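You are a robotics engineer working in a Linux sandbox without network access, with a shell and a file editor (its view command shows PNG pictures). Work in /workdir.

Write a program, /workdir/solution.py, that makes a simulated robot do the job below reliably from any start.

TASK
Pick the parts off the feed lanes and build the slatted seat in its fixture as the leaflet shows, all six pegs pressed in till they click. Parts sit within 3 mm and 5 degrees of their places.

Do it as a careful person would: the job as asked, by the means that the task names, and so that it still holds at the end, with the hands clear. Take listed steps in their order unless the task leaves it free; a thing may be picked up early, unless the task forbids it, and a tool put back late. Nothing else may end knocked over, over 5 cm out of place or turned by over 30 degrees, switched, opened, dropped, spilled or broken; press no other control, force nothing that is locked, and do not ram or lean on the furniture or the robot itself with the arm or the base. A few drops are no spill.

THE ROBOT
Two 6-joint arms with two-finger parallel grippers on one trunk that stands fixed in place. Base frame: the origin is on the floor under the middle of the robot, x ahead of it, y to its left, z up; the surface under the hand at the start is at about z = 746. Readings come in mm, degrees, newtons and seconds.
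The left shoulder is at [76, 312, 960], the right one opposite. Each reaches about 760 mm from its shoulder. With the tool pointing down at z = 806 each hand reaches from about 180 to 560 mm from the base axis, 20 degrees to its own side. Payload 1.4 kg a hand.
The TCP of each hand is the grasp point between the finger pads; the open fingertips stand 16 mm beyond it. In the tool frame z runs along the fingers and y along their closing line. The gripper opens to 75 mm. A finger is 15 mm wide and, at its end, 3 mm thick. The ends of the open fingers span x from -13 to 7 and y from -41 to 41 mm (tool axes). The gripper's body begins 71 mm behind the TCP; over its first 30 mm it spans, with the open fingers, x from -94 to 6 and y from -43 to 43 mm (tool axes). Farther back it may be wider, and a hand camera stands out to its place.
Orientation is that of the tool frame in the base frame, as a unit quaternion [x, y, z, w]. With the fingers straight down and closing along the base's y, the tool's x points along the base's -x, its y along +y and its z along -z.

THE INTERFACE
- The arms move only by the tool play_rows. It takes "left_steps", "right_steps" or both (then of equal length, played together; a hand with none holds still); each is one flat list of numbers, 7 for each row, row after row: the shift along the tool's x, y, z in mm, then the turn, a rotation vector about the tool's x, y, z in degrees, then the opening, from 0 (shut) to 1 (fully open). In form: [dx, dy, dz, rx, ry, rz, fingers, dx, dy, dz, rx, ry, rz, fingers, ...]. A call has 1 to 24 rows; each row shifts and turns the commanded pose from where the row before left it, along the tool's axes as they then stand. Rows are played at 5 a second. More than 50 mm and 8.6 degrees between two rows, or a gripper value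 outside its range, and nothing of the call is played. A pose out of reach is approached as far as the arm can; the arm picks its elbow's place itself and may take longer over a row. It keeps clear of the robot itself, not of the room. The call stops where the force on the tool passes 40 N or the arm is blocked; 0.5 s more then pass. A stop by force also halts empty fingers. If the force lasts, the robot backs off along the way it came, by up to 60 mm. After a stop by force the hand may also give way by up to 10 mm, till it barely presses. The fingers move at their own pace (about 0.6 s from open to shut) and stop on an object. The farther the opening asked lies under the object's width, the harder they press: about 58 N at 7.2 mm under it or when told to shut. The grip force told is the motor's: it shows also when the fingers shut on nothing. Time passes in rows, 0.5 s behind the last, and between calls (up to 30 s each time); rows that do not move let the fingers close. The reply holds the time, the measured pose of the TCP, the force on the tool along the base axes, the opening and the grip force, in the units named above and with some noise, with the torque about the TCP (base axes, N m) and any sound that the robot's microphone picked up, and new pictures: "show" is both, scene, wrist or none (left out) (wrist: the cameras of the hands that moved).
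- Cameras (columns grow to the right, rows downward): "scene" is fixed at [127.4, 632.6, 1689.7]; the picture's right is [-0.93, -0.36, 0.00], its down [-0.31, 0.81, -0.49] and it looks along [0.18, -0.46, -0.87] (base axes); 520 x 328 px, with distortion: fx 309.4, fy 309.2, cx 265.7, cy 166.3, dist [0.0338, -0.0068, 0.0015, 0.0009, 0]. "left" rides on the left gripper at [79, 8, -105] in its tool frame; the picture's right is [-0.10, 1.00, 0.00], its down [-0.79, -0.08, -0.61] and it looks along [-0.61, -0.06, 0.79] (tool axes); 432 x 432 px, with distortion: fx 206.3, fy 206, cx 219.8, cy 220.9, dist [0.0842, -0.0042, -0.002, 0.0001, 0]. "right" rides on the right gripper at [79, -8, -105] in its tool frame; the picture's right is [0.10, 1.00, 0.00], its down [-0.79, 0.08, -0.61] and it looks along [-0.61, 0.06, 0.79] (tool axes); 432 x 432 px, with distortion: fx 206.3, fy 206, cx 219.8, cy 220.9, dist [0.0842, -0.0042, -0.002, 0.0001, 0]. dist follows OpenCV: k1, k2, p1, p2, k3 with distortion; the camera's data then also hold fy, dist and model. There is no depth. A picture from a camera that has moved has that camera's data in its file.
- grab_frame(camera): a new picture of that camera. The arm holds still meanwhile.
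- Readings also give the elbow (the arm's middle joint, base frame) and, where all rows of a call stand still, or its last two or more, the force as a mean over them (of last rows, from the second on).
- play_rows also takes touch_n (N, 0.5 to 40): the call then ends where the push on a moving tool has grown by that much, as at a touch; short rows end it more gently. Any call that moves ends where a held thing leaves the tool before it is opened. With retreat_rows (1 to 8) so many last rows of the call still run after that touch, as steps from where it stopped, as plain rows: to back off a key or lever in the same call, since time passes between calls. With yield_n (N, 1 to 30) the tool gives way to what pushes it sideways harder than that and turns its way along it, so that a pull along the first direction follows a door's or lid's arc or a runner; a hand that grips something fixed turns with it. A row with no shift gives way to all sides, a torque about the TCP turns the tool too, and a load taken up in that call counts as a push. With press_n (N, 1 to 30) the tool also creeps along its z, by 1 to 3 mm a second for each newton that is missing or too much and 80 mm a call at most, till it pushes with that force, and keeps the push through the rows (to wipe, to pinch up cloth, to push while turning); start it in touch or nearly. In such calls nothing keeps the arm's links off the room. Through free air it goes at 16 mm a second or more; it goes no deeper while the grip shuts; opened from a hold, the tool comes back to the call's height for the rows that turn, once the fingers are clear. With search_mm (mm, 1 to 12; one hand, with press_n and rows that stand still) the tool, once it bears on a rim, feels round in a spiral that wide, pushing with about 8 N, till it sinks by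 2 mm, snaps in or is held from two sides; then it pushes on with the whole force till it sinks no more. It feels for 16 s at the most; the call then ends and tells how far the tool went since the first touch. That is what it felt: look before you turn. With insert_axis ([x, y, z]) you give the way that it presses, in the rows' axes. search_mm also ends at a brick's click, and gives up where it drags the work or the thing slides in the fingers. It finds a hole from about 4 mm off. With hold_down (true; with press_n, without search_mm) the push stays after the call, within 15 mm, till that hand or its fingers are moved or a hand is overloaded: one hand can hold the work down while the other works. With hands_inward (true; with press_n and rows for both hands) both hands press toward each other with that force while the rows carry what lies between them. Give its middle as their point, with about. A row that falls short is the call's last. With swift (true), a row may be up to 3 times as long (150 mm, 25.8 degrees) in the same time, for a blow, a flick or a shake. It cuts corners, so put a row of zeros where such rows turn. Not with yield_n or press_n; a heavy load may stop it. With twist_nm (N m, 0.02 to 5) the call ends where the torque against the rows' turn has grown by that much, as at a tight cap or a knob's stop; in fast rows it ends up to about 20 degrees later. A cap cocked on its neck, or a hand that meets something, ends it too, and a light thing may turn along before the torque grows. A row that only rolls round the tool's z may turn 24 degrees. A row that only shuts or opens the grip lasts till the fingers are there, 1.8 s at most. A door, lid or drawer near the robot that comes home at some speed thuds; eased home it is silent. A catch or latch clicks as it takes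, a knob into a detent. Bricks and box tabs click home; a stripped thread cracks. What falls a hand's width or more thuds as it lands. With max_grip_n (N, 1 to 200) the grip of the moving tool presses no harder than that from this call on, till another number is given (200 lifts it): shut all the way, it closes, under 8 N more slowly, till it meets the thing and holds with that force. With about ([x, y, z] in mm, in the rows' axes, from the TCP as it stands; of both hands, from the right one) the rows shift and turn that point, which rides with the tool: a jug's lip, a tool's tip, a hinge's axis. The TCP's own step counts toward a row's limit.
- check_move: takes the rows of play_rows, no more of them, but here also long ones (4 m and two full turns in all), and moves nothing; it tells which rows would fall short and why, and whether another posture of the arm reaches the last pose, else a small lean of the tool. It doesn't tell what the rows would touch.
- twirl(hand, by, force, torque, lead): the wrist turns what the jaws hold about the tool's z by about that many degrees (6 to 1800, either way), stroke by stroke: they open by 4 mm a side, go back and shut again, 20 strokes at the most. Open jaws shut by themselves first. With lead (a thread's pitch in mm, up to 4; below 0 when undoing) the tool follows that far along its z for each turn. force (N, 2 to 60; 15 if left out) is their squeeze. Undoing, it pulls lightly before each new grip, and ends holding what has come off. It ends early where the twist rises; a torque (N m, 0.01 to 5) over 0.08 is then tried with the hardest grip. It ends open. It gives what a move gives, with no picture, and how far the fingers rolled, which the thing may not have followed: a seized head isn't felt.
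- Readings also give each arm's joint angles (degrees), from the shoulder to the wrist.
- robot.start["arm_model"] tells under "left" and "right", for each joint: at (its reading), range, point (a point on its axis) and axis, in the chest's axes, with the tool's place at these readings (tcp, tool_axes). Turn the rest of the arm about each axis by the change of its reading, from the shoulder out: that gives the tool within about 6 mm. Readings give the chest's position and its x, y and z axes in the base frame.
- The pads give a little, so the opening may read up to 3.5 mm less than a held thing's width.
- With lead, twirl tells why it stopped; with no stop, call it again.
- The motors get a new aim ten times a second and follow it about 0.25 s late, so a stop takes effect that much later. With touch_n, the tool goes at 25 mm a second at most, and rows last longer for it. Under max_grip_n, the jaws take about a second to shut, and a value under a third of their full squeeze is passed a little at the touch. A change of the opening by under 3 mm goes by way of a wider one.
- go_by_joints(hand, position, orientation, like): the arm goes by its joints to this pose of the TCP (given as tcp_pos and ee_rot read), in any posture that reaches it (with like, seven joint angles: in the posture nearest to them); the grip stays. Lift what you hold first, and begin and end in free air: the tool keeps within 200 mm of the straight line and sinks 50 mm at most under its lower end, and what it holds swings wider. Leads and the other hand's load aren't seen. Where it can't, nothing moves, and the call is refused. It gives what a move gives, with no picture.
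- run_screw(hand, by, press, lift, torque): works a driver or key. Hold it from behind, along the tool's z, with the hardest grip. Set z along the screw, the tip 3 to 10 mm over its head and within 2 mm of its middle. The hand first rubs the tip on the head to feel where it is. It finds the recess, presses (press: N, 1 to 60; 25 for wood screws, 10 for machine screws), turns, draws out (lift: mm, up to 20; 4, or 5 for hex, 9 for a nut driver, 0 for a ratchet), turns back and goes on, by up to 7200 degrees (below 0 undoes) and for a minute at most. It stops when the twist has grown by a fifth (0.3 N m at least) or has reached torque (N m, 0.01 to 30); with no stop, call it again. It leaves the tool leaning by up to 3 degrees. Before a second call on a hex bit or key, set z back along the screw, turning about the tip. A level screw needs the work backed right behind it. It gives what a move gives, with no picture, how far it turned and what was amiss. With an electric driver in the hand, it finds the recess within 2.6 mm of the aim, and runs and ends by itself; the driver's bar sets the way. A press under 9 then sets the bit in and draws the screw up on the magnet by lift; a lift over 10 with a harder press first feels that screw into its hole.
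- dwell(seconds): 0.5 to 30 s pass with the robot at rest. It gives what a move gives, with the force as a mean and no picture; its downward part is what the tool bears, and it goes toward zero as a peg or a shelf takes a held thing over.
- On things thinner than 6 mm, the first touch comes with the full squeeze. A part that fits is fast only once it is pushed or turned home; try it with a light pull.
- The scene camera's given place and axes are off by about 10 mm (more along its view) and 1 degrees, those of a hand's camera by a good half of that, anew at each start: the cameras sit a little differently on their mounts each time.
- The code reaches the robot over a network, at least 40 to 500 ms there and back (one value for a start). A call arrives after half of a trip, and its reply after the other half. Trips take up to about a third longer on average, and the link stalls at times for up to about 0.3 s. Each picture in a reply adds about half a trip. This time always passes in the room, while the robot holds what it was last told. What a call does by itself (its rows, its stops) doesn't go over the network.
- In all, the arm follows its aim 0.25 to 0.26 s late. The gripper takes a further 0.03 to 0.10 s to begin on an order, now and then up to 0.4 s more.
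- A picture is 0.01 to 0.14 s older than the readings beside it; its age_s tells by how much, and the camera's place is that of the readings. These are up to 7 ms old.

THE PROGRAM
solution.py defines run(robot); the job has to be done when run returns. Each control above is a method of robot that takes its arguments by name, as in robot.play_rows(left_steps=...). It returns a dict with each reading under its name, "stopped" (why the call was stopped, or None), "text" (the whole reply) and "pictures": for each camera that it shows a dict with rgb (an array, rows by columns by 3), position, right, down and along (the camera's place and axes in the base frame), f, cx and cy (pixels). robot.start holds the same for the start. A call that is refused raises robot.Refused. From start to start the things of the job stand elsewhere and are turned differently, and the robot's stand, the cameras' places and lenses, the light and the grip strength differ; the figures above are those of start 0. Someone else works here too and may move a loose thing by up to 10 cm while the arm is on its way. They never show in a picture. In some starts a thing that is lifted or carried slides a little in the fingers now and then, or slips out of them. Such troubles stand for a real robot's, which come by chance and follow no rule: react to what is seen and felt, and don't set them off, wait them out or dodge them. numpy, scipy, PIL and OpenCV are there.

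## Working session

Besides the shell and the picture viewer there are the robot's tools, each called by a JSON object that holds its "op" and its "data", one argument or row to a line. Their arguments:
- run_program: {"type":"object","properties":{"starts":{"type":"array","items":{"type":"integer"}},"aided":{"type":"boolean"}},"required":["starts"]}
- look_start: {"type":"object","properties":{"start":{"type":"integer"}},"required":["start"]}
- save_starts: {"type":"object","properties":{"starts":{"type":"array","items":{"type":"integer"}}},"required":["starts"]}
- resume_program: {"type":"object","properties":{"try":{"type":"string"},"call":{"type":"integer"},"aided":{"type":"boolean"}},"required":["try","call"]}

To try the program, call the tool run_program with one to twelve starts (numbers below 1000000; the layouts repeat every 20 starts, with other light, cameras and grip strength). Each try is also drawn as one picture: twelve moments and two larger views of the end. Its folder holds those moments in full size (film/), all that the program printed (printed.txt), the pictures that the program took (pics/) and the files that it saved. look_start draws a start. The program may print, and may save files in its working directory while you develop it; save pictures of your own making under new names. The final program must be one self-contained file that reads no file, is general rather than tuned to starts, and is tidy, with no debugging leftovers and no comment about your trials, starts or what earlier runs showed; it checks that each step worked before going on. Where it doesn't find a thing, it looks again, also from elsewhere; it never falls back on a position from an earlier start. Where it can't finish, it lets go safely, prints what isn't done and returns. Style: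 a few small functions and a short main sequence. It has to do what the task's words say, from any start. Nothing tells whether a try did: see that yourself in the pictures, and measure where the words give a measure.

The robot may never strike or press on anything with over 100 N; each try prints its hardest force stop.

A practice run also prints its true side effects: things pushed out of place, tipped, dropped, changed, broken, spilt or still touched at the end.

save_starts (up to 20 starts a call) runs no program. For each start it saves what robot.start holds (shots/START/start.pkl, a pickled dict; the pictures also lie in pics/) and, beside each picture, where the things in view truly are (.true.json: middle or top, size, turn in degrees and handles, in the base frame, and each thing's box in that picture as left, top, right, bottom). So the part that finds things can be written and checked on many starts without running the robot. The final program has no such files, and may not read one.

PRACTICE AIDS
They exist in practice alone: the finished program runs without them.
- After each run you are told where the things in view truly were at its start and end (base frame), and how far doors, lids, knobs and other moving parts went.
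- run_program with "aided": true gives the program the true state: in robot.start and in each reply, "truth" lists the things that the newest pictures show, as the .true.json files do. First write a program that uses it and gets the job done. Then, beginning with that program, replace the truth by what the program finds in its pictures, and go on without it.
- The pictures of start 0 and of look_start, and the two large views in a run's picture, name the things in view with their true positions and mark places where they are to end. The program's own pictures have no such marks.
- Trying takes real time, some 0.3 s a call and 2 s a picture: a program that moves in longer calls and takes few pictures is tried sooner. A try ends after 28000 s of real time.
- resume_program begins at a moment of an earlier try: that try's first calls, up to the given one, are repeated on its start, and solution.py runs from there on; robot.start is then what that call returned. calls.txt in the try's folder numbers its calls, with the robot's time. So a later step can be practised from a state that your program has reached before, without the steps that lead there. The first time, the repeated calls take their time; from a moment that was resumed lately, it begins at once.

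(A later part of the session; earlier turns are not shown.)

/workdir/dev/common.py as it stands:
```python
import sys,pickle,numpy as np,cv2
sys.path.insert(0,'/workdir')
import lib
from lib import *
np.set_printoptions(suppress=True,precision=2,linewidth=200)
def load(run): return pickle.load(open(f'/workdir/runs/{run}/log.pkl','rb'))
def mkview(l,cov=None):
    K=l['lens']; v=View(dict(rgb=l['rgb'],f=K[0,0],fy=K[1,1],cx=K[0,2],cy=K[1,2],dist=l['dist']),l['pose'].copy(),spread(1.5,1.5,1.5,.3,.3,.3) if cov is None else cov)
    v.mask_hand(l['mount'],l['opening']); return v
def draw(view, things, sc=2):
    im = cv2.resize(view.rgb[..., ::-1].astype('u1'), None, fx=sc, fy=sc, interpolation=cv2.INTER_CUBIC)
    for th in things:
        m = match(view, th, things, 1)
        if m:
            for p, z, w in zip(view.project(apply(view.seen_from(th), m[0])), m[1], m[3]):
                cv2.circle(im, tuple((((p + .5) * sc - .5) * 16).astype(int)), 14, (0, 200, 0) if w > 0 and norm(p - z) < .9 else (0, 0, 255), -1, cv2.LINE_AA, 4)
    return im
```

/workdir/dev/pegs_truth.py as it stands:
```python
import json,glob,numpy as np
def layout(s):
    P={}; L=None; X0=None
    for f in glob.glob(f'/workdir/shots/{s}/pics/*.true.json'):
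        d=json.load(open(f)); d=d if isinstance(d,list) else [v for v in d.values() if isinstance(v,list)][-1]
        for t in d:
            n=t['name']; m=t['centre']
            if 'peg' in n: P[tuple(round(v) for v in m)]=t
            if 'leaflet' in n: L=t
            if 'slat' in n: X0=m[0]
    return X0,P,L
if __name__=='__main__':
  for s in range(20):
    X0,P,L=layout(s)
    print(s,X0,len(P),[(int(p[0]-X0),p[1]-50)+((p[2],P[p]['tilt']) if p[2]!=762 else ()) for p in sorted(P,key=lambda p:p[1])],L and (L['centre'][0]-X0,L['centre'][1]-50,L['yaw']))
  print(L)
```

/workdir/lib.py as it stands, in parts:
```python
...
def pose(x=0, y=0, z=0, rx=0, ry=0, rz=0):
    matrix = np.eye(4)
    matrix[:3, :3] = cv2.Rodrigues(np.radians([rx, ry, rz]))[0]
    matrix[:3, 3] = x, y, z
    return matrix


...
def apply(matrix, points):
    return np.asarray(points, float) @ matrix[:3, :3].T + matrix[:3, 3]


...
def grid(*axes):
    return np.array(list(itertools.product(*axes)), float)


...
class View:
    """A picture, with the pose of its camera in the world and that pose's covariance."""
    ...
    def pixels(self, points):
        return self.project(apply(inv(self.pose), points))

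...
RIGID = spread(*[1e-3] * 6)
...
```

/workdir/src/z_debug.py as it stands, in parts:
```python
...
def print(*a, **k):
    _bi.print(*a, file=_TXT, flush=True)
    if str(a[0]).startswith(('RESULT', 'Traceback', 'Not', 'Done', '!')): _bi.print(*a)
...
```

View /workdir/v/a.png

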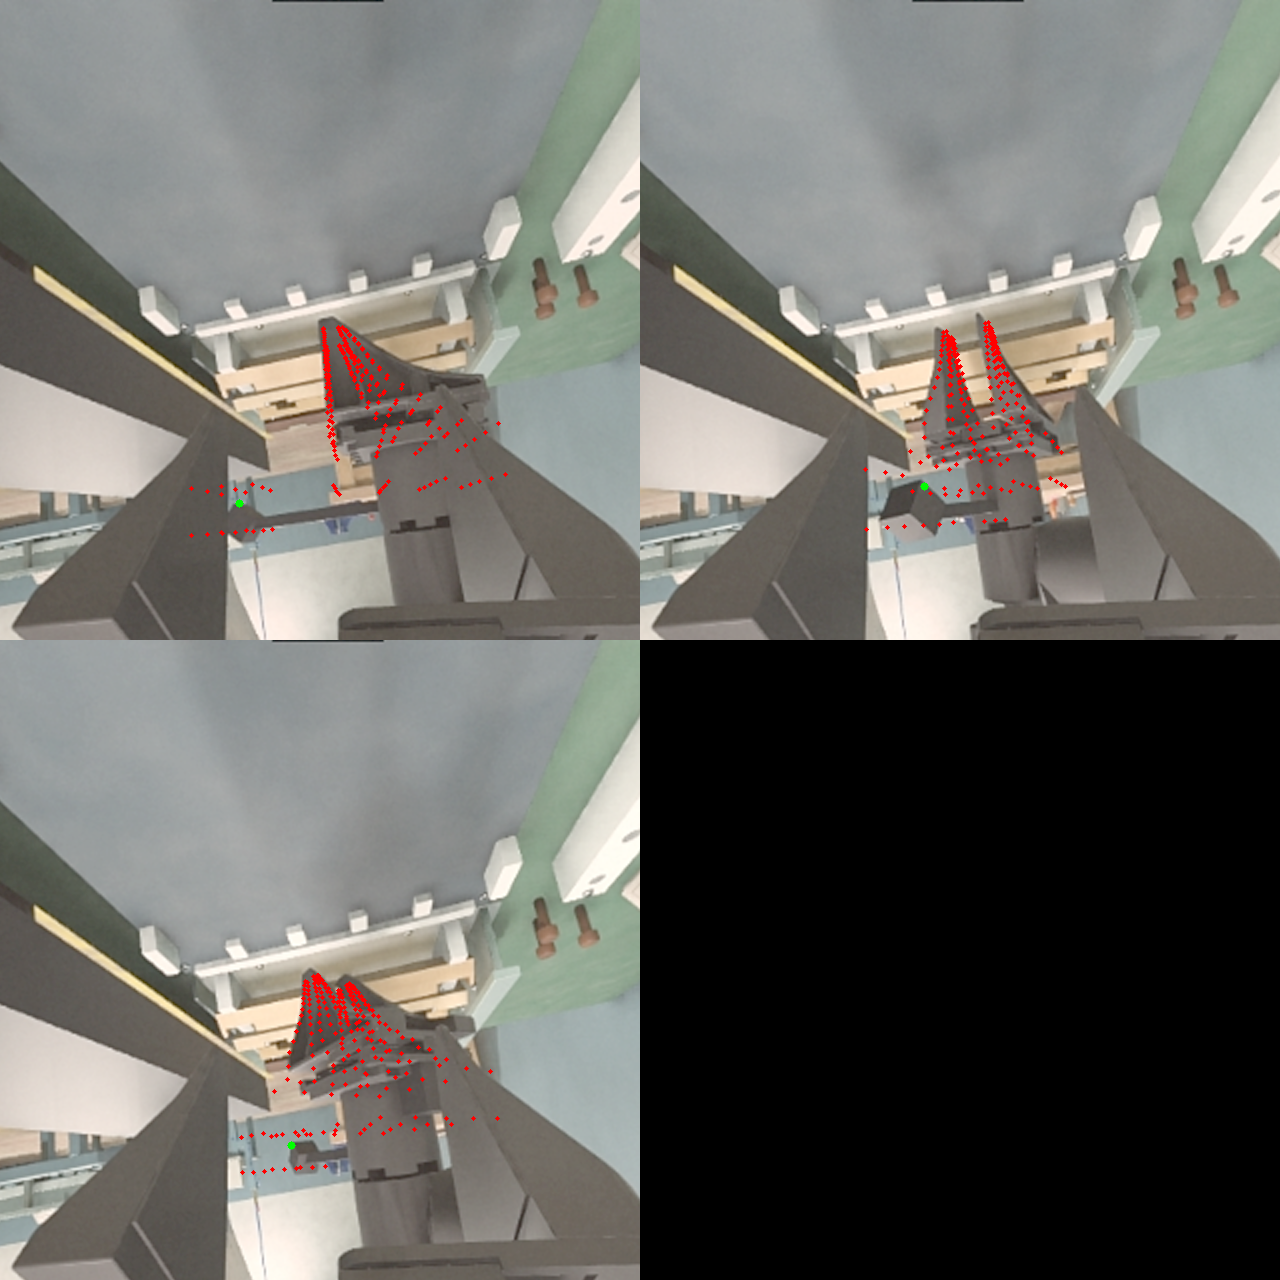

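```bash
cd /workdir/dev && cat > handpic2.py <<'EOF'
from common import *
out=pickle.load(open('/workdir/runs/011_start0/hand.pkl','rb')); ims=[]
def hp(opening):
    P=[]
    for z in (16, 10, 2, -7, -18, -26, -33, -38, -44, -60):
        thick = np.interp(-z, (-16, -13, -5, 11, 29, 45, 62), (2.5, 3, 4.3, 7.1, 14.7, 21.3, 23))
        back = np.interp(-z, (-16, -2.5, 10, 26, 38, 44), (-6, -17, -25, -36, -62, -94))
        for x, y in ((7, 0), (7, thick), (back, 0), (back, thick)):
            P += [(x, side * (opening / 2 + y), z) for side in (-1, 1)]
    return np.array(P)
for pic,lr,rr,op in out:
    cam=np.eye(4); cam[:3,:3]=np.array([pic['right'],pic['down'],pic['along']]).T; cam[:3,3]=pic['position']
    v=View(pic,cam,RIGID); S=5; im=cv2.resize(pic['rgb'][...,::-1],None,fx=S,fy=S,interpolation=cv2.INTER_CUBIC)
    im=(255*(im/255.)**.6).astype('u1')
    rr=pose(-2,0,-6.5)@rr
    for p in v.pixels(apply(rr,hp(op))): cv2.circle(im,tuple(((p+.5)*S).astype(int)),2,(0,0,255),-1)
    M=pose(79,-8,-105,ry=-37.7)
    for p in v.pixels(apply(rr@M,grid((-12,12),(-12,12),(-1,-25)))): cv2.circle(im,tuple(((p+.5)*S).astype(int)),2,(0,255,0),-1)
    for p in v.pixels(apply(rr,grid((-94,6),(-43,43),(-71,)))): cv2.circle(im,tuple(((p+.5)*S).astype(int)),3,(255,0,0),-1)
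    ims.append(im[150*S:290*S,160*S:310*S])
cv2.imwrite('/workdir/v/a.png',np.hstack(ims[:2]))
EOF
python3 handpic2.py
```

```text
(no output)
```

View /workdir/v/a.png

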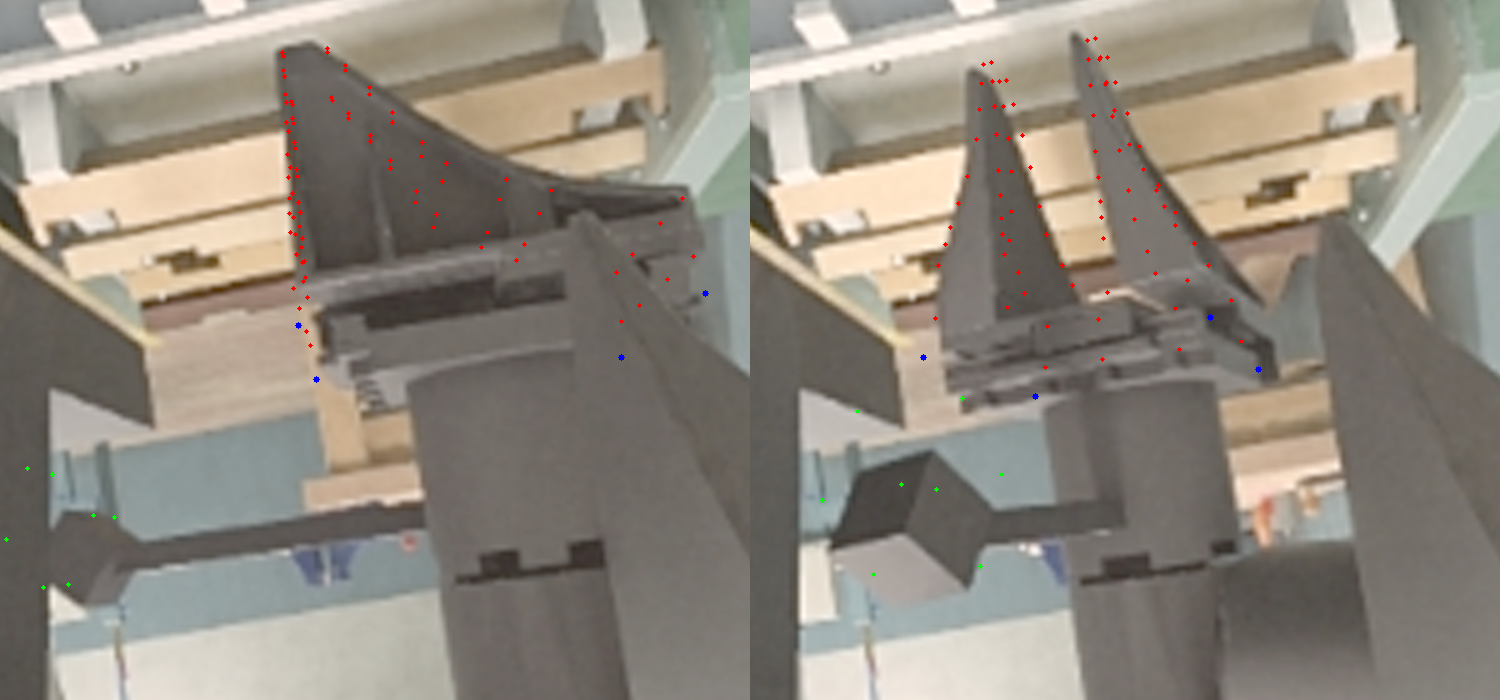

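```bash
cd /workdir && python3 - <<'EOF'
import sys,json,glob,cv2,numpy as np; sys.path.insert(0,'dev')
from pegs_truth import layout
ims=[]
for s,key in ((8,(481,102,756)),(13,(538,-78,753)),(4,(673,198,762)),(16,(527,-9,766)),(11,(668,-90,766)),(17,(573,-37,766))):
    best=None
    for f in glob.glob(f'shots/{s}/pics/*.true.json'):
        d=json.load(open(f)); d=d if isinstance(d,list) else [v for v in d.values() if isinstance(v,list)][-1]
        for t in d:
            if 'peg' in t['name'] and tuple(round(v) for v in t['centre'])==key:
                b=t['box']; a=(b[2]-b[0])*(b[3]-b[1])
                if best is None or a>best[0]: best=(a,f,b,t)
    print(s,best[1],best[3]); im=cv2.imread(best[1].replace('.true.json','.png')); b=best[2]; x,y=(b[0]+b[2])//2,(b[1]+b[3])//2
    im=cv2.copyMakeBorder(im,40,40,40,40,0)[y:y+80,x:x+80]; ims.append(cv2.resize(im,None,fx=5,fy=5,interpolation=cv2.INTER_CUBIC))
cv2.imwrite('v/a.png',np.vstack([np.hstack(ims[:3]),np.hstack(ims[3:])]))
print(layout(0)[2])
EOF
```

```text
Traceback (most recent call last):
  File "<stdin>", line 10, in <module>
KeyError: 'box'
```

View /workdir/v/a.png

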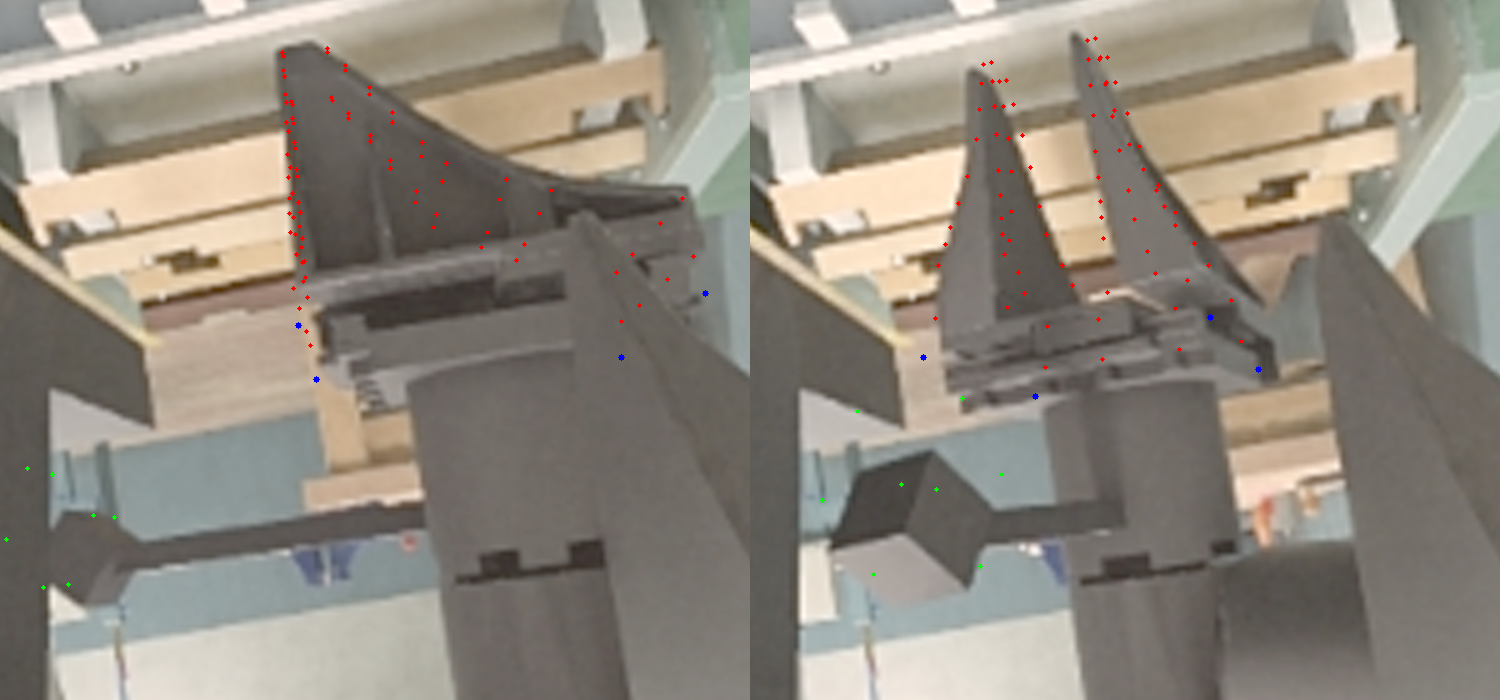

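```bash
cd /workdir && python3 - <<'EOF'
import sys,json,glob,cv2,numpy as np; sys.path.insert(0,'dev')
from pegs_truth import layout
ims=[]
for s,key in ((8,(481,102,756)),(13,(538,-78,753)),(4,(673,198,762))):
    C=[]
    for f in glob.glob(f'shots/{s}/pics/*.true.json'):
        d=json.load(open(f)); d=d if isinstance(d,list) else [v for v in d.values() if isinstance(v,list)][-1]
        for t in d:
            if 'peg' in t['name'] and tuple(round(v) for v in t['centre'])==key and 'box' in t:
                b=t['box']; C.append(((b[2]-b[0])*(b[3]-b[1]),f,b,t))
    C.sort(key=lambda c:-c[0]); print(s,[c[1] for c in C],C[0][3])
    for best in (C+C)[:2]:
        im=cv2.imread(best[1].replace('.true.json','.png')); b=best[2]; x,y=(b[0]+b[2])//2,(b[1]+b[3])//2
        im=cv2.copyMakeBorder(im,40,40,40,40,0)[y:y+80,x:x+80]; ims.append(cv2.resize(im,None,fx=5,fy=5,interpolation=cv2.INTER_CUBIC))
cv2.imwrite('v/c.png',np.vstack([np.hstack(ims[0::2]),np.hstack(ims[1::2])]))
print(layout(0)[2])
EOF
```

```text
8 ['shots/8/pics/000_left.true.json', 'shots/8/pics/000_scene.true.json'] {'name': 'brown peg', 'centre': [481.0, 102.0, 756.0], 'size': [18.0, 18.0, 45.0], 'yaw': 89.0, 'tilt': 75, 'foot_top_z': [739.0, 772.0], 'box': [142, 219, 151, 228]}
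13 ['shots/13/pics/000_right.true.json', 'shots/13/pics/000_left.true.json'] {'name': 'brown peg', 'centre': [538.0, -78.0, 753.0], 'size': [18.0, 18.0, 45.0], 'yaw': -127.0, 'tilt': 65, 'foot_top_z': [734.0, 772.0], 'box': [208, 231, 224, 242]}
4 ['shots/4/pics/000_left.true.json', 'shots/4/pics/000_scene.true.json'] {'name': 'brown peg', 'centre': [673.0, 198.0, 762.0], 'size': [18.0, 18.0, 45.0], 'yaw': -70.0, 'tilt': 0, 'foot_top_z': [740.0, 785.0], 'box': [237, 264, 244, 281]}
{'name': 'leaflet', 'centre': [724.0, 50.0, 873.0], 'size': [420.0, 193.0, 265.0], 'yaw': -90.0, 'tilt': 0, 'foot_top_z': [740.0, 1005.0], 'box': [-13, 293, 183, 453]}
```

View /workdir/v/c.png

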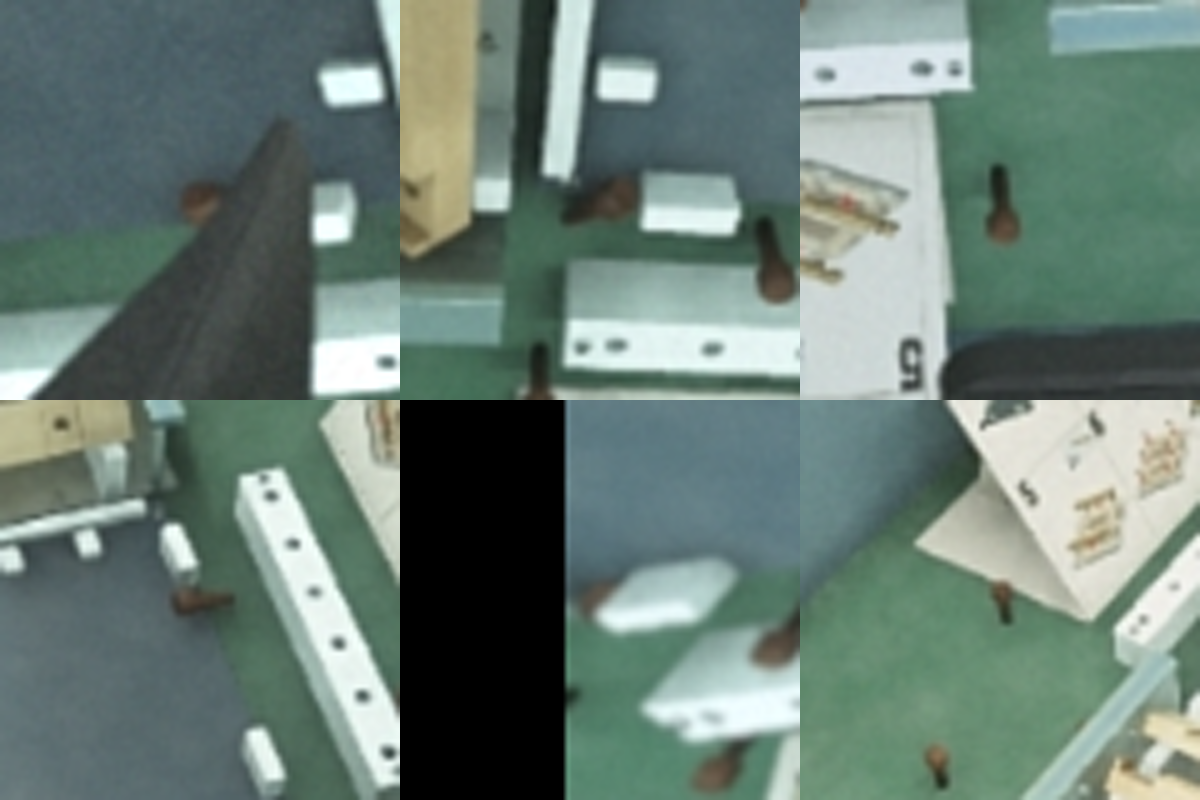

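```bash
cd /workdir; cat mk.sh; wc -l src/*; cat src/a_geom.py src/b_see.py
```

```text
cd /workdir/src; cat [a-y]_*.py > ../lib.py
if [ "$1" = final ]; then cp ../lib.py ../solution.py; else cat ../lib.py ${1:-} z_debug.py > ../solution.py; fi
python3 -m py_compile ../solution.py
  185 src/a_geom.py
  162 src/b_see.py
  207 src/c_arm.py
  144 src/d_survey.py
  192 src/e_parts.py
   10 src/x_probe.txt
   12 src/y_main.py
   50 src/z_debug.py
  962 total
"""Build the slatted seat: five slats, two side rails, two cross rails, six pegs.

Box models of the fixture and the parts are fitted to the edges in the wrist pictures. Each fit also
calibrates the arm that took the picture. Lengths are in mm, angles in degrees, poses are 4 x 4 matrices.
The world frame is that of the fixture: origin in the middle of its plate, x away from the robot, z up.
"""
import itertools

import cv2
import numpy as np
from scipy.spatial.transform import Rotation

inv, norm = np.linalg.inv, np.linalg.norm


class Failed(Exception):
    """A step that cannot be finished."""


# ---------------------------------------------------------------- poses

def pose(x=0, y=0, z=0, rx=0, ry=0, rz=0):
    matrix = np.eye(4)
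    matrix[:3, :3] = cv2.Rodrigues(np.radians([rx, ry, rz]))[0]
    matrix[:3, 3] = x, y, z
    return matrix


def twist(matrix):
    """The six numbers from which pose() makes this matrix."""
    return np.r_[matrix[:3, 3], Rotation.from_matrix(matrix[:3, :3]).as_rotvec(degrees=True)]


def unit(vectors):
    return vectors / (norm(vectors, axis=-1, keepdims=True) + 1e-9)


def apply(matrix, points):
    return np.asarray(points, float) @ matrix[:3, :3].T + matrix[:3, 3]


def adjoint(matrix):
    """Turns a small twist about the axes of this pose into one about the axes of its parent frame."""
    turn, out = matrix[:3, :3], np.zeros((6, 6))
    out[:3, :3] = out[3:, 3:] = turn
    out[:3, 3:] = np.radians(np.cross(matrix[:3, 3], turn.T).T)
    return out


def spread(*sigma):
    return np.diag(np.square(sigma, dtype=float))


def between(start, end, share):
    step = twist(inv(start) @ end)
    return start @ pose(*step * share)


def grid(*axes):
    return np.array(list(itertools.product(*axes)), float)


def poses(twists):
    out = np.tile(np.eye(4), (len(twists), 1, 1))
    out[:, :3, :3] = Rotation.from_rotvec(twists[:, 3:], degrees=True).as_matrix()
    out[:, :3, 3] = twists[:, :3]
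    return out


DOWN = pose(ry=180)


# ---------------------------------------------------------------- shapes

def box(x0, x1, y0, y1, z0, z1):
    return np.sort([[x0, y0, z0], [x1, y1, z1]], axis=0).astype(float)


def inside(boxes, points):
    return ((points[:, None] > boxes[:, 0]) & (points[:, None] < boxes[:, 1])).all(2).any(1)


def hidden(boxes, eye, points):
    """Which points lie behind one of the boxes."""
    ray = points - eye
    ray[abs(ray) < 1e-6] = 1e-6
    a, b = (boxes[:, 0] - eye) / ray[:, None], (boxes[:, 1] - eye) / ray[:, None]
    enter, leave = np.minimum(a, b).max(2), np.maximum(a, b).min(2)
    return ((enter < leave) & (leave > 0) & (enter < 1 - 0.8 / norm(ray, axis=1)[:, None])).any(1)


def box_edges(boxes, fillet, pitch=5):
    """Samples on the outer edges of a body made of boxes: point, direction, the two faces' normals, fillet."""
    axes, out = np.eye(3), []
    for (low, high), a, i, j in itertools.product(boxes, range(3), (0, 1), (0, 1)):
        u, v = (a + 1) % 3, (a + 2) % 3
        one, two = axes[u] * (2 * i - 1), axes[v] * (2 * j - 1)
        count = max(1, round((high[a] - low[a]) / pitch))
        for k in range(count):
            point = low + (high - low) * (axes[a] * (k + 0.5) / count + axes[u] * i + axes[v] * j)
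            if not inside(boxes, point + 0.1 * np.array([one - two, two - one, one + two])).any():
                out.append((point, axes[a], one, two, fillet))
    return out


def rim_edges(x, z, radius, face=1, fillet=0, count=14):
    """Samples round a level circle: the mouth of a hole, or with a fillet the end of a cylinder."""
    out = []
    for angle in np.arange(count) * 2 * np.pi / count:
        radial, up = np.array([np.cos(angle), np.sin(angle), 0]), np.array([0, 0, face])
        out.append(([x, 0, z] + radius * radial, np.cross([0, 0, 1], radial), up, radial if fillet else up, fillet))
    return out


def outline_edge(point, along, radius=0):
    """A sample that is in sight from all sides: on a plain line, or on the flank of a cylinder round it."""
    return point, along, np.zeros(3), np.zeros(3), radius


class Shape:
    def __init__(self, boxes, edges, bright=False):
        self.boxes, self.bright = np.array(boxes).reshape(-1, 2, 3), bright
        self.points, self.along, self.one, self.two, self.fillet = (np.array(column, float) for column in zip(*edges))


def bar(size, notch_at, notch_width, notch_depth, holes):
    """A part along x with two notches in its top, or with a negative depth in its underside."""
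    length, width, height = np.array(size) / 2
    cuts = [-length, *np.sort([s * notch_at + t * notch_width / 2 for s in (-1, 1) for t in (-1, 1)]), length]
    thin = (-height, height - notch_depth) if notch_depth > 0 else (-height - notch_depth, height)
    boxes = np.array([box(a, b, -width, width, *(thin if k % 2 else (-height, height)))
                      for k, (a, b) in enumerate(zip(cuts, cuts[1:]))])
    rims = [rim_edges(x, thin[1] if abs(x) == notch_at else height, 5.35) for x in holes]
    shape = Shape(boxes, box_edges(boxes, 0.7) + sum(rims, []))
    shape.size, shape.holes = np.array(size, float), holes
    shape.corners = grid((-length, length), (-width, width), (-height, height))
    return shape


def fixture_shape():
    boxes = []
    for s in (-1, 1):
        boxes += [box(x - 7.7, x + 7.7, s * 112, s * 134, 0, 8.4) for x in (-87, -29, 29, 87)]
        boxes += [box(s * 137.4, s * 151.1, y - 20, y + 20, 0, 23.7) for y in (-90, 90)]
        boxes += [box(-136.5, 136.5, s * 140.3, s * 153, 0, 8.6)]
    return Shape(boxes, box_edges(np.array(boxes), 1.8, 4), bright=True)


def peg_shape(length=45, head=10, head_radius=9, radius=5):
    """A peg along z, with its tip at the origin."""
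    boxes, edges = [], rim_edges(0, 0, radius, -1, 0.7, 12)
    for low, high, r in ((0, length - head, radius), (length - head, length, head_radius)):
        boxes += [box(-r * np.cos(a), r * np.cos(a), -r * np.sin(a), r * np.sin(a), low, high) for a in (0.3, 0.79, 1.27)]
        edges += [outline_edge([0, 0, z], [0, 0, way], r) for z in np.arange(low + 1.5, high - 1, 1.5) for way in (-1, 1)]
    for z, face in ((length - head, -1), (length, 1)):
        edges += rim_edges(0, z, head_radius, face, 0.7, 28)
    return Shape(boxes, edges)


FINGER_OUTSIDE = np.array([[7, 21.3, -45.1], [7, 14.7, -29.3], [7, 7.1, -11], [7, 4.3, 4.8], [7, 2.9, 12.6]])
FINGER_BACK = np.array([[-6.3, 0, 14.9], [-17.2, 0, 2.5], [-25.2, 0, -9.7], [-36.2, 0, -26.4]])
FINGER_TIP = np.array([[6.5, 0.2, 16.2], [6.5, 1.6, 16.2]])
FINGER_ROOT = np.array([[7, 23, -62], [7, 0, -62], [-62, 0, -62]])


def finger_line(line, opening, side):
    return (line + [0, opening / 2, 0]) * [1, side, 1]


def finger_shape(opening):
    """The outline of both fingers as the hand's camera sees it, in the tool frame."""
    edges = []
    for side, line in itertools.product((-1, 1), (FINGER_OUTSIDE, FINGER_BACK, FINGER_TIP)):
        line = finger_line(line, opening, side)
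        edges += [outline_edge(a + t * (b - a), unit(b - a))
                  for a, b in zip(line, line[1:]) for t in (0.1, 0.3, 0.5, 0.7, 0.9)]
    return Shape([], edges)


FIXTURE, PEG = fixture_shape(), peg_shape()
SHAPES = {"pale slat": bar((280, 42, 18), 90, 28, 5, (-90, 90)),
          "brown slat": bar((280, 42, 18), 90, 28, 5, ()),
          "side rail": bar((274, 27, 28), 116, 33, 10, (-116, 0, 116)),
          "cross rail": bar((262, 32, 19), 90, 28, -9, (-90, 90))}
TABLE = -10.0


# ---------------------------------------------------------------- seeing

class Thing:
    """A shape with a pose and its covariance. The pose of a held thing is kept in the camera's frame."""

    def __init__(self, kind, shape, at, cov, held=False):
        self.kind, self.shape, self.pose, self.cov, self.held = kind, shape, at, cov, held
        self.support, self.samples = 0.0, 0


class View:
    """A picture, with the pose of its camera in the world and that pose's covariance."""

    def __init__(self, picture, camera, cov):
        self.rgb, self.pose, self.cov = picture["rgb"].astype(np.float32), camera, cov
        self.lens = np.array([[picture["f"], 0, picture["cx"]], [0, picture["fy"], picture["cy"]], [0, 0, 1]])
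        self.dist = np.array(picture["dist"], float)
        self.smooth = cv2.GaussianBlur(self.rgb, (0, 0), 0.6)
        self.clear = np.zeros(self.rgb.shape[:2], np.float32)
        self.clear[4:-4, 4:-4] = 1

    def project(self, points):
        """Pixels of points given in the camera's frame."""
        depth = np.maximum(points[..., 2], 1)
        x, y = points[..., 0] / depth, points[..., 1] / depth
        r2, (k1, k2, p1, p2) = np.minimum(x * x + y * y, 4), self.dist[:4]
        scale = 1 + k1 * r2 + k2 * r2 * r2
        x, y = x * scale + 2 * p1 * x * y + p2 * (r2 + 2 * x * x), y * scale + p1 * (r2 + 2 * y * y) + 2 * p2 * x * y
        return np.stack([x, y], -1) * np.diag(self.lens)[:2] + self.lens[:2, 2]

    def pixels(self, points):
        return self.project(apply(inv(self.pose), points))

    def rays(self, pixels):
        flat = cv2.undistortPoints(np.array(pixels, float).reshape(-1, 1, 2), self.lens, self.dist)[:, 0]
        return np.c_[flat, np.ones(len(flat))] @ self.pose[:3, :3].T

    def on_level(self, pixels, height):
        rays, eye = self.rays(pixels), self.pose[:3, 3]
        return eye + rays * (height - eye[2]) / rays[:, 2:]

    def mask_hand(self, mount, opening):
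        outline = lambda points: np.round(self.project(apply(inv(mount), points))).astype(np.int32)
        for side in (-1, 1):
            edge = np.vstack([FINGER_ROOT[:1], FINGER_OUTSIDE, FINGER_TIP[::-1], FINGER_BACK, FINGER_ROOT[2:]])
            cv2.fillPoly(self.clear, [outline(finger_line(edge, opening, side))], 0)
        root = outline([[7, y, -52] for y in (-70, 0, 70)])
        cv2.fillPoly(self.clear, [np.vstack([root, [[root[2, 0], 999], [root[0, 0], 999]]]).astype(np.int32)], 0)
        self.clear = cv2.erode(self.clear, np.ones((5, 5)))

    def seen_from(self, thing):
        return thing.pose if thing.held else inv(self.pose) @ thing.pose


def sample(image, pixels):
    pixels = pixels.astype(np.float32)
    flat = pixels.reshape(pixels.shape[0], -1, 2)
    out = cv2.remap(image, flat[..., 0], flat[..., 1], cv2.INTER_LINEAR)
    return out.reshape(pixels.shape[:-1] + image.shape[2:])


def project_edges(view, shape, places, pick=slice(None)):
    """For each place of the shape before the camera: its edge samples, their pixels, outward normals and weights."""
    turn, shift = places[:, :3, :3], places[:, None, :3, 3]
    along, one, two, corner = shape.along[pick], shape.one[pick], shape.two[pick], (shape.one + shape.two)[pick]
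    sight = unit(-shift @ turn - shape.points[pick])
    least, most = np.sort([(sight * one).sum(-1), (sight * two).sum(-1)], axis=0)
    contour = (least < 0) & (most > 0.08) | ~corner.any(1)
    crease = (least > 0.15) & (corner[:, 2] > 0 if shape.bright else True)
    aside = unit(np.cross(along, sight))
    aside *= np.where((aside * corner).sum(-1, keepdims=True) < 0, -1, 1)
    points = shape.points[pick] + shape.fillet[pick, None] * (np.where(crease[..., None], unit(corner), aside) - corner)
    at = lambda p: p @ turn.transpose(0, 2, 1) + shift
    pixels = view.project(at(points))
    step, outward = (view.project(at(points + way)) - pixels for way in (0.5 * along, corner * [0.3, 0.3, 0]))
    normal = unit(step)[..., ::-1] * [1, -1]
    normal *= np.where((outward * normal).sum(-1, keepdims=True) < 0, -1, 1)
    in_sight = (norm(step, axis=-1) > 0.1) & (at(points)[..., 2] > 15) & (sample(view.clear, pixels) > 0.9)
    return points, pixels, normal, (contour + 0.6 * crease) * in_sight


def rate(view, shape, places, blur, most=160):
    """How well the picture's edges agree with the shape at each of these places before the camera."""
    image = cv2.GaussianBlur(np.sqrt(view.rgb + 10), (0, 0), blur)
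    gx, gy = (cv2.Sobel(image, -1, *order) * blur for order in ((1, 0), (0, 1)))
    pick = np.random.default_rng(0).permutation(len(shape.points))[:most * 3]
    scores = []
    for chunk in np.array_split(places, len(places) // 400 + 1):
        _, pixels, normal, weight = project_edges(view, shape, chunk, pick)
        x, y, nx, ny = sample(gx, pixels), sample(gy, pixels), normal[..., :1], normal[..., 1:]
        across, along = x * nx + y * ny, norm(x * ny - y * nx, axis=-1)
        across = np.maximum(-across.sum(-1), 0) / 3 ** 0.5 if shape.bright else norm(across, axis=-1)
        scores.append(((np.sqrt(across) - np.sqrt(along)) * weight).sum(1) / (weight.sum(1) + 0.08 * len(pick)))
    return np.concatenate(scores)


def find_edges(view, shape, pixels, normal, reach):
    """The offset along each normal to the likeliest edge in the picture, and that edge's strength."""
    steps = np.arange(-int(2.5 * reach + 1.5) - 0.5, int(2.5 * reach + 1.5) + 0.6, 0.5)
    line = pixels[:, None] + normal[:, None] * steps[:, None]
    profile = sum(sample(view.smooth, line + k * normal[:, None, ::-1] * [1, -1]) for k in (-1, 0, 1)) / 3
    slope, steps = profile[:, 2:] - profile[:, :-2], steps[2:-2]
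    slope = np.maximum(-slope.mean(2), 0) if shape.bright else norm(slope, axis=2) / 3 ** 0.5
    before, here, after = slope[:, :-2], slope[:, 1:-1], slope[:, 2:]
    peak = (here >= before) & (here > after) & (here > (12 if shape.bright else 3.5))
    best = (np.arange(len(here)), (peak * np.sqrt(here) * np.exp(-0.5 * (steps / reach) ** 2)).argmax(1))
    fine = 0.25 * (before - after)[best] / np.minimum((before - 2 * here + after)[best], -1e-6)
    return steps[best[1]] + fine, (here * peak)[best]


def match(view, thing, things, reach):
    """Pair the thing's visible edge samples with edges in the picture."""
    place = view.seen_from(thing)
    points, pixels, normal, weight = (a[0] for a in project_edges(view, thing.shape, place[None]))
    index, lifted = np.flatnonzero(weight), points + thing.shape.fillet[:, None] * (thing.shape.one + thing.shape.two)
    for other in things:
        if len(index) and len(other.shape.boxes):
            back = inv(view.seen_from(other))
            index = index[~hidden(other.shape.boxes, back[:3, 3], apply(back @ place, lifted[index]))]
    thing.samples, thing.support = len(index), 0.0
    if len(index) < 6:
        return None
    offset, strength = find_edges(view, thing.shape, pixels[index], normal[index], reach)
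    thing.support = np.average((strength > 0) & (abs(offset) < 0.9), weights=weight[index] ** 3)
    found = pixels[index] + normal[index] * offset[:, None]
    return points[index], found, normal[index], weight[index] * np.minimum(strength / 20, 1)


def linearise(view, place, points, found, normal):
    """The pixel errors of matched samples, and their derivatives by a twist of the thing."""
    error = lambda p: ((view.project(apply(place, p)) - found) * normal).sum(1)
    now = error(points)
    by_shift = np.array([error(points + 0.01 * axis) - now for axis in np.eye(3)]).T / 0.01
    return now, np.c_[by_shift, np.radians(np.cross(points, by_shift))]


def fit(view, things, reaches=(3, 2, 1.5, 1, 1), scenery=()):
    """Move the camera and the things, each within its covariance, until their edges lie on the picture's."""
    items = [view, *things]
    first, prior = [inv(item.pose) for item in items], [inv(item.cov) for item in items]
    for reach in reaches:
        matches = [match(view, thing, [*things, *scenery], reach) for thing in things]
        for _ in range(2):
            info, pull = np.zeros((len(items) * 6,) * 2), np.zeros(len(items) * 6)
            for k, item in enumerate(items):
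                own = np.arange(6) + 6 * k
                info[np.ix_(own, own)] += prior[k]
                pull[own] += prior[k] @ twist(first[k] @ item.pose)
                if k and matches[k - 1]:
                    place = view.seen_from(item)
                    error, slope = linearise(view, place, *matches[k - 1][:3])
                    slope = np.c_[-slope @ adjoint(inv(place)) * (not item.held), slope]
                    weight, both = matches[k - 1][3] / (1 + (2 * error / reach) ** 2), np.r_[0:6, own]
                    info[np.ix_(both, both)] += slope.T @ (slope * weight[:, None])
                    pull[both] += slope.T @ (weight * error)
            for item, step in zip(items, -np.linalg.solve(info, pull).reshape(-1, 6)):
                item.pose = item.pose @ pose(*step)
    cov = inv(info)
    for k, item in enumerate(items):
        item.cov = cov[6 * k:6 * k + 6, 6 * k:6 * k + 6]
```

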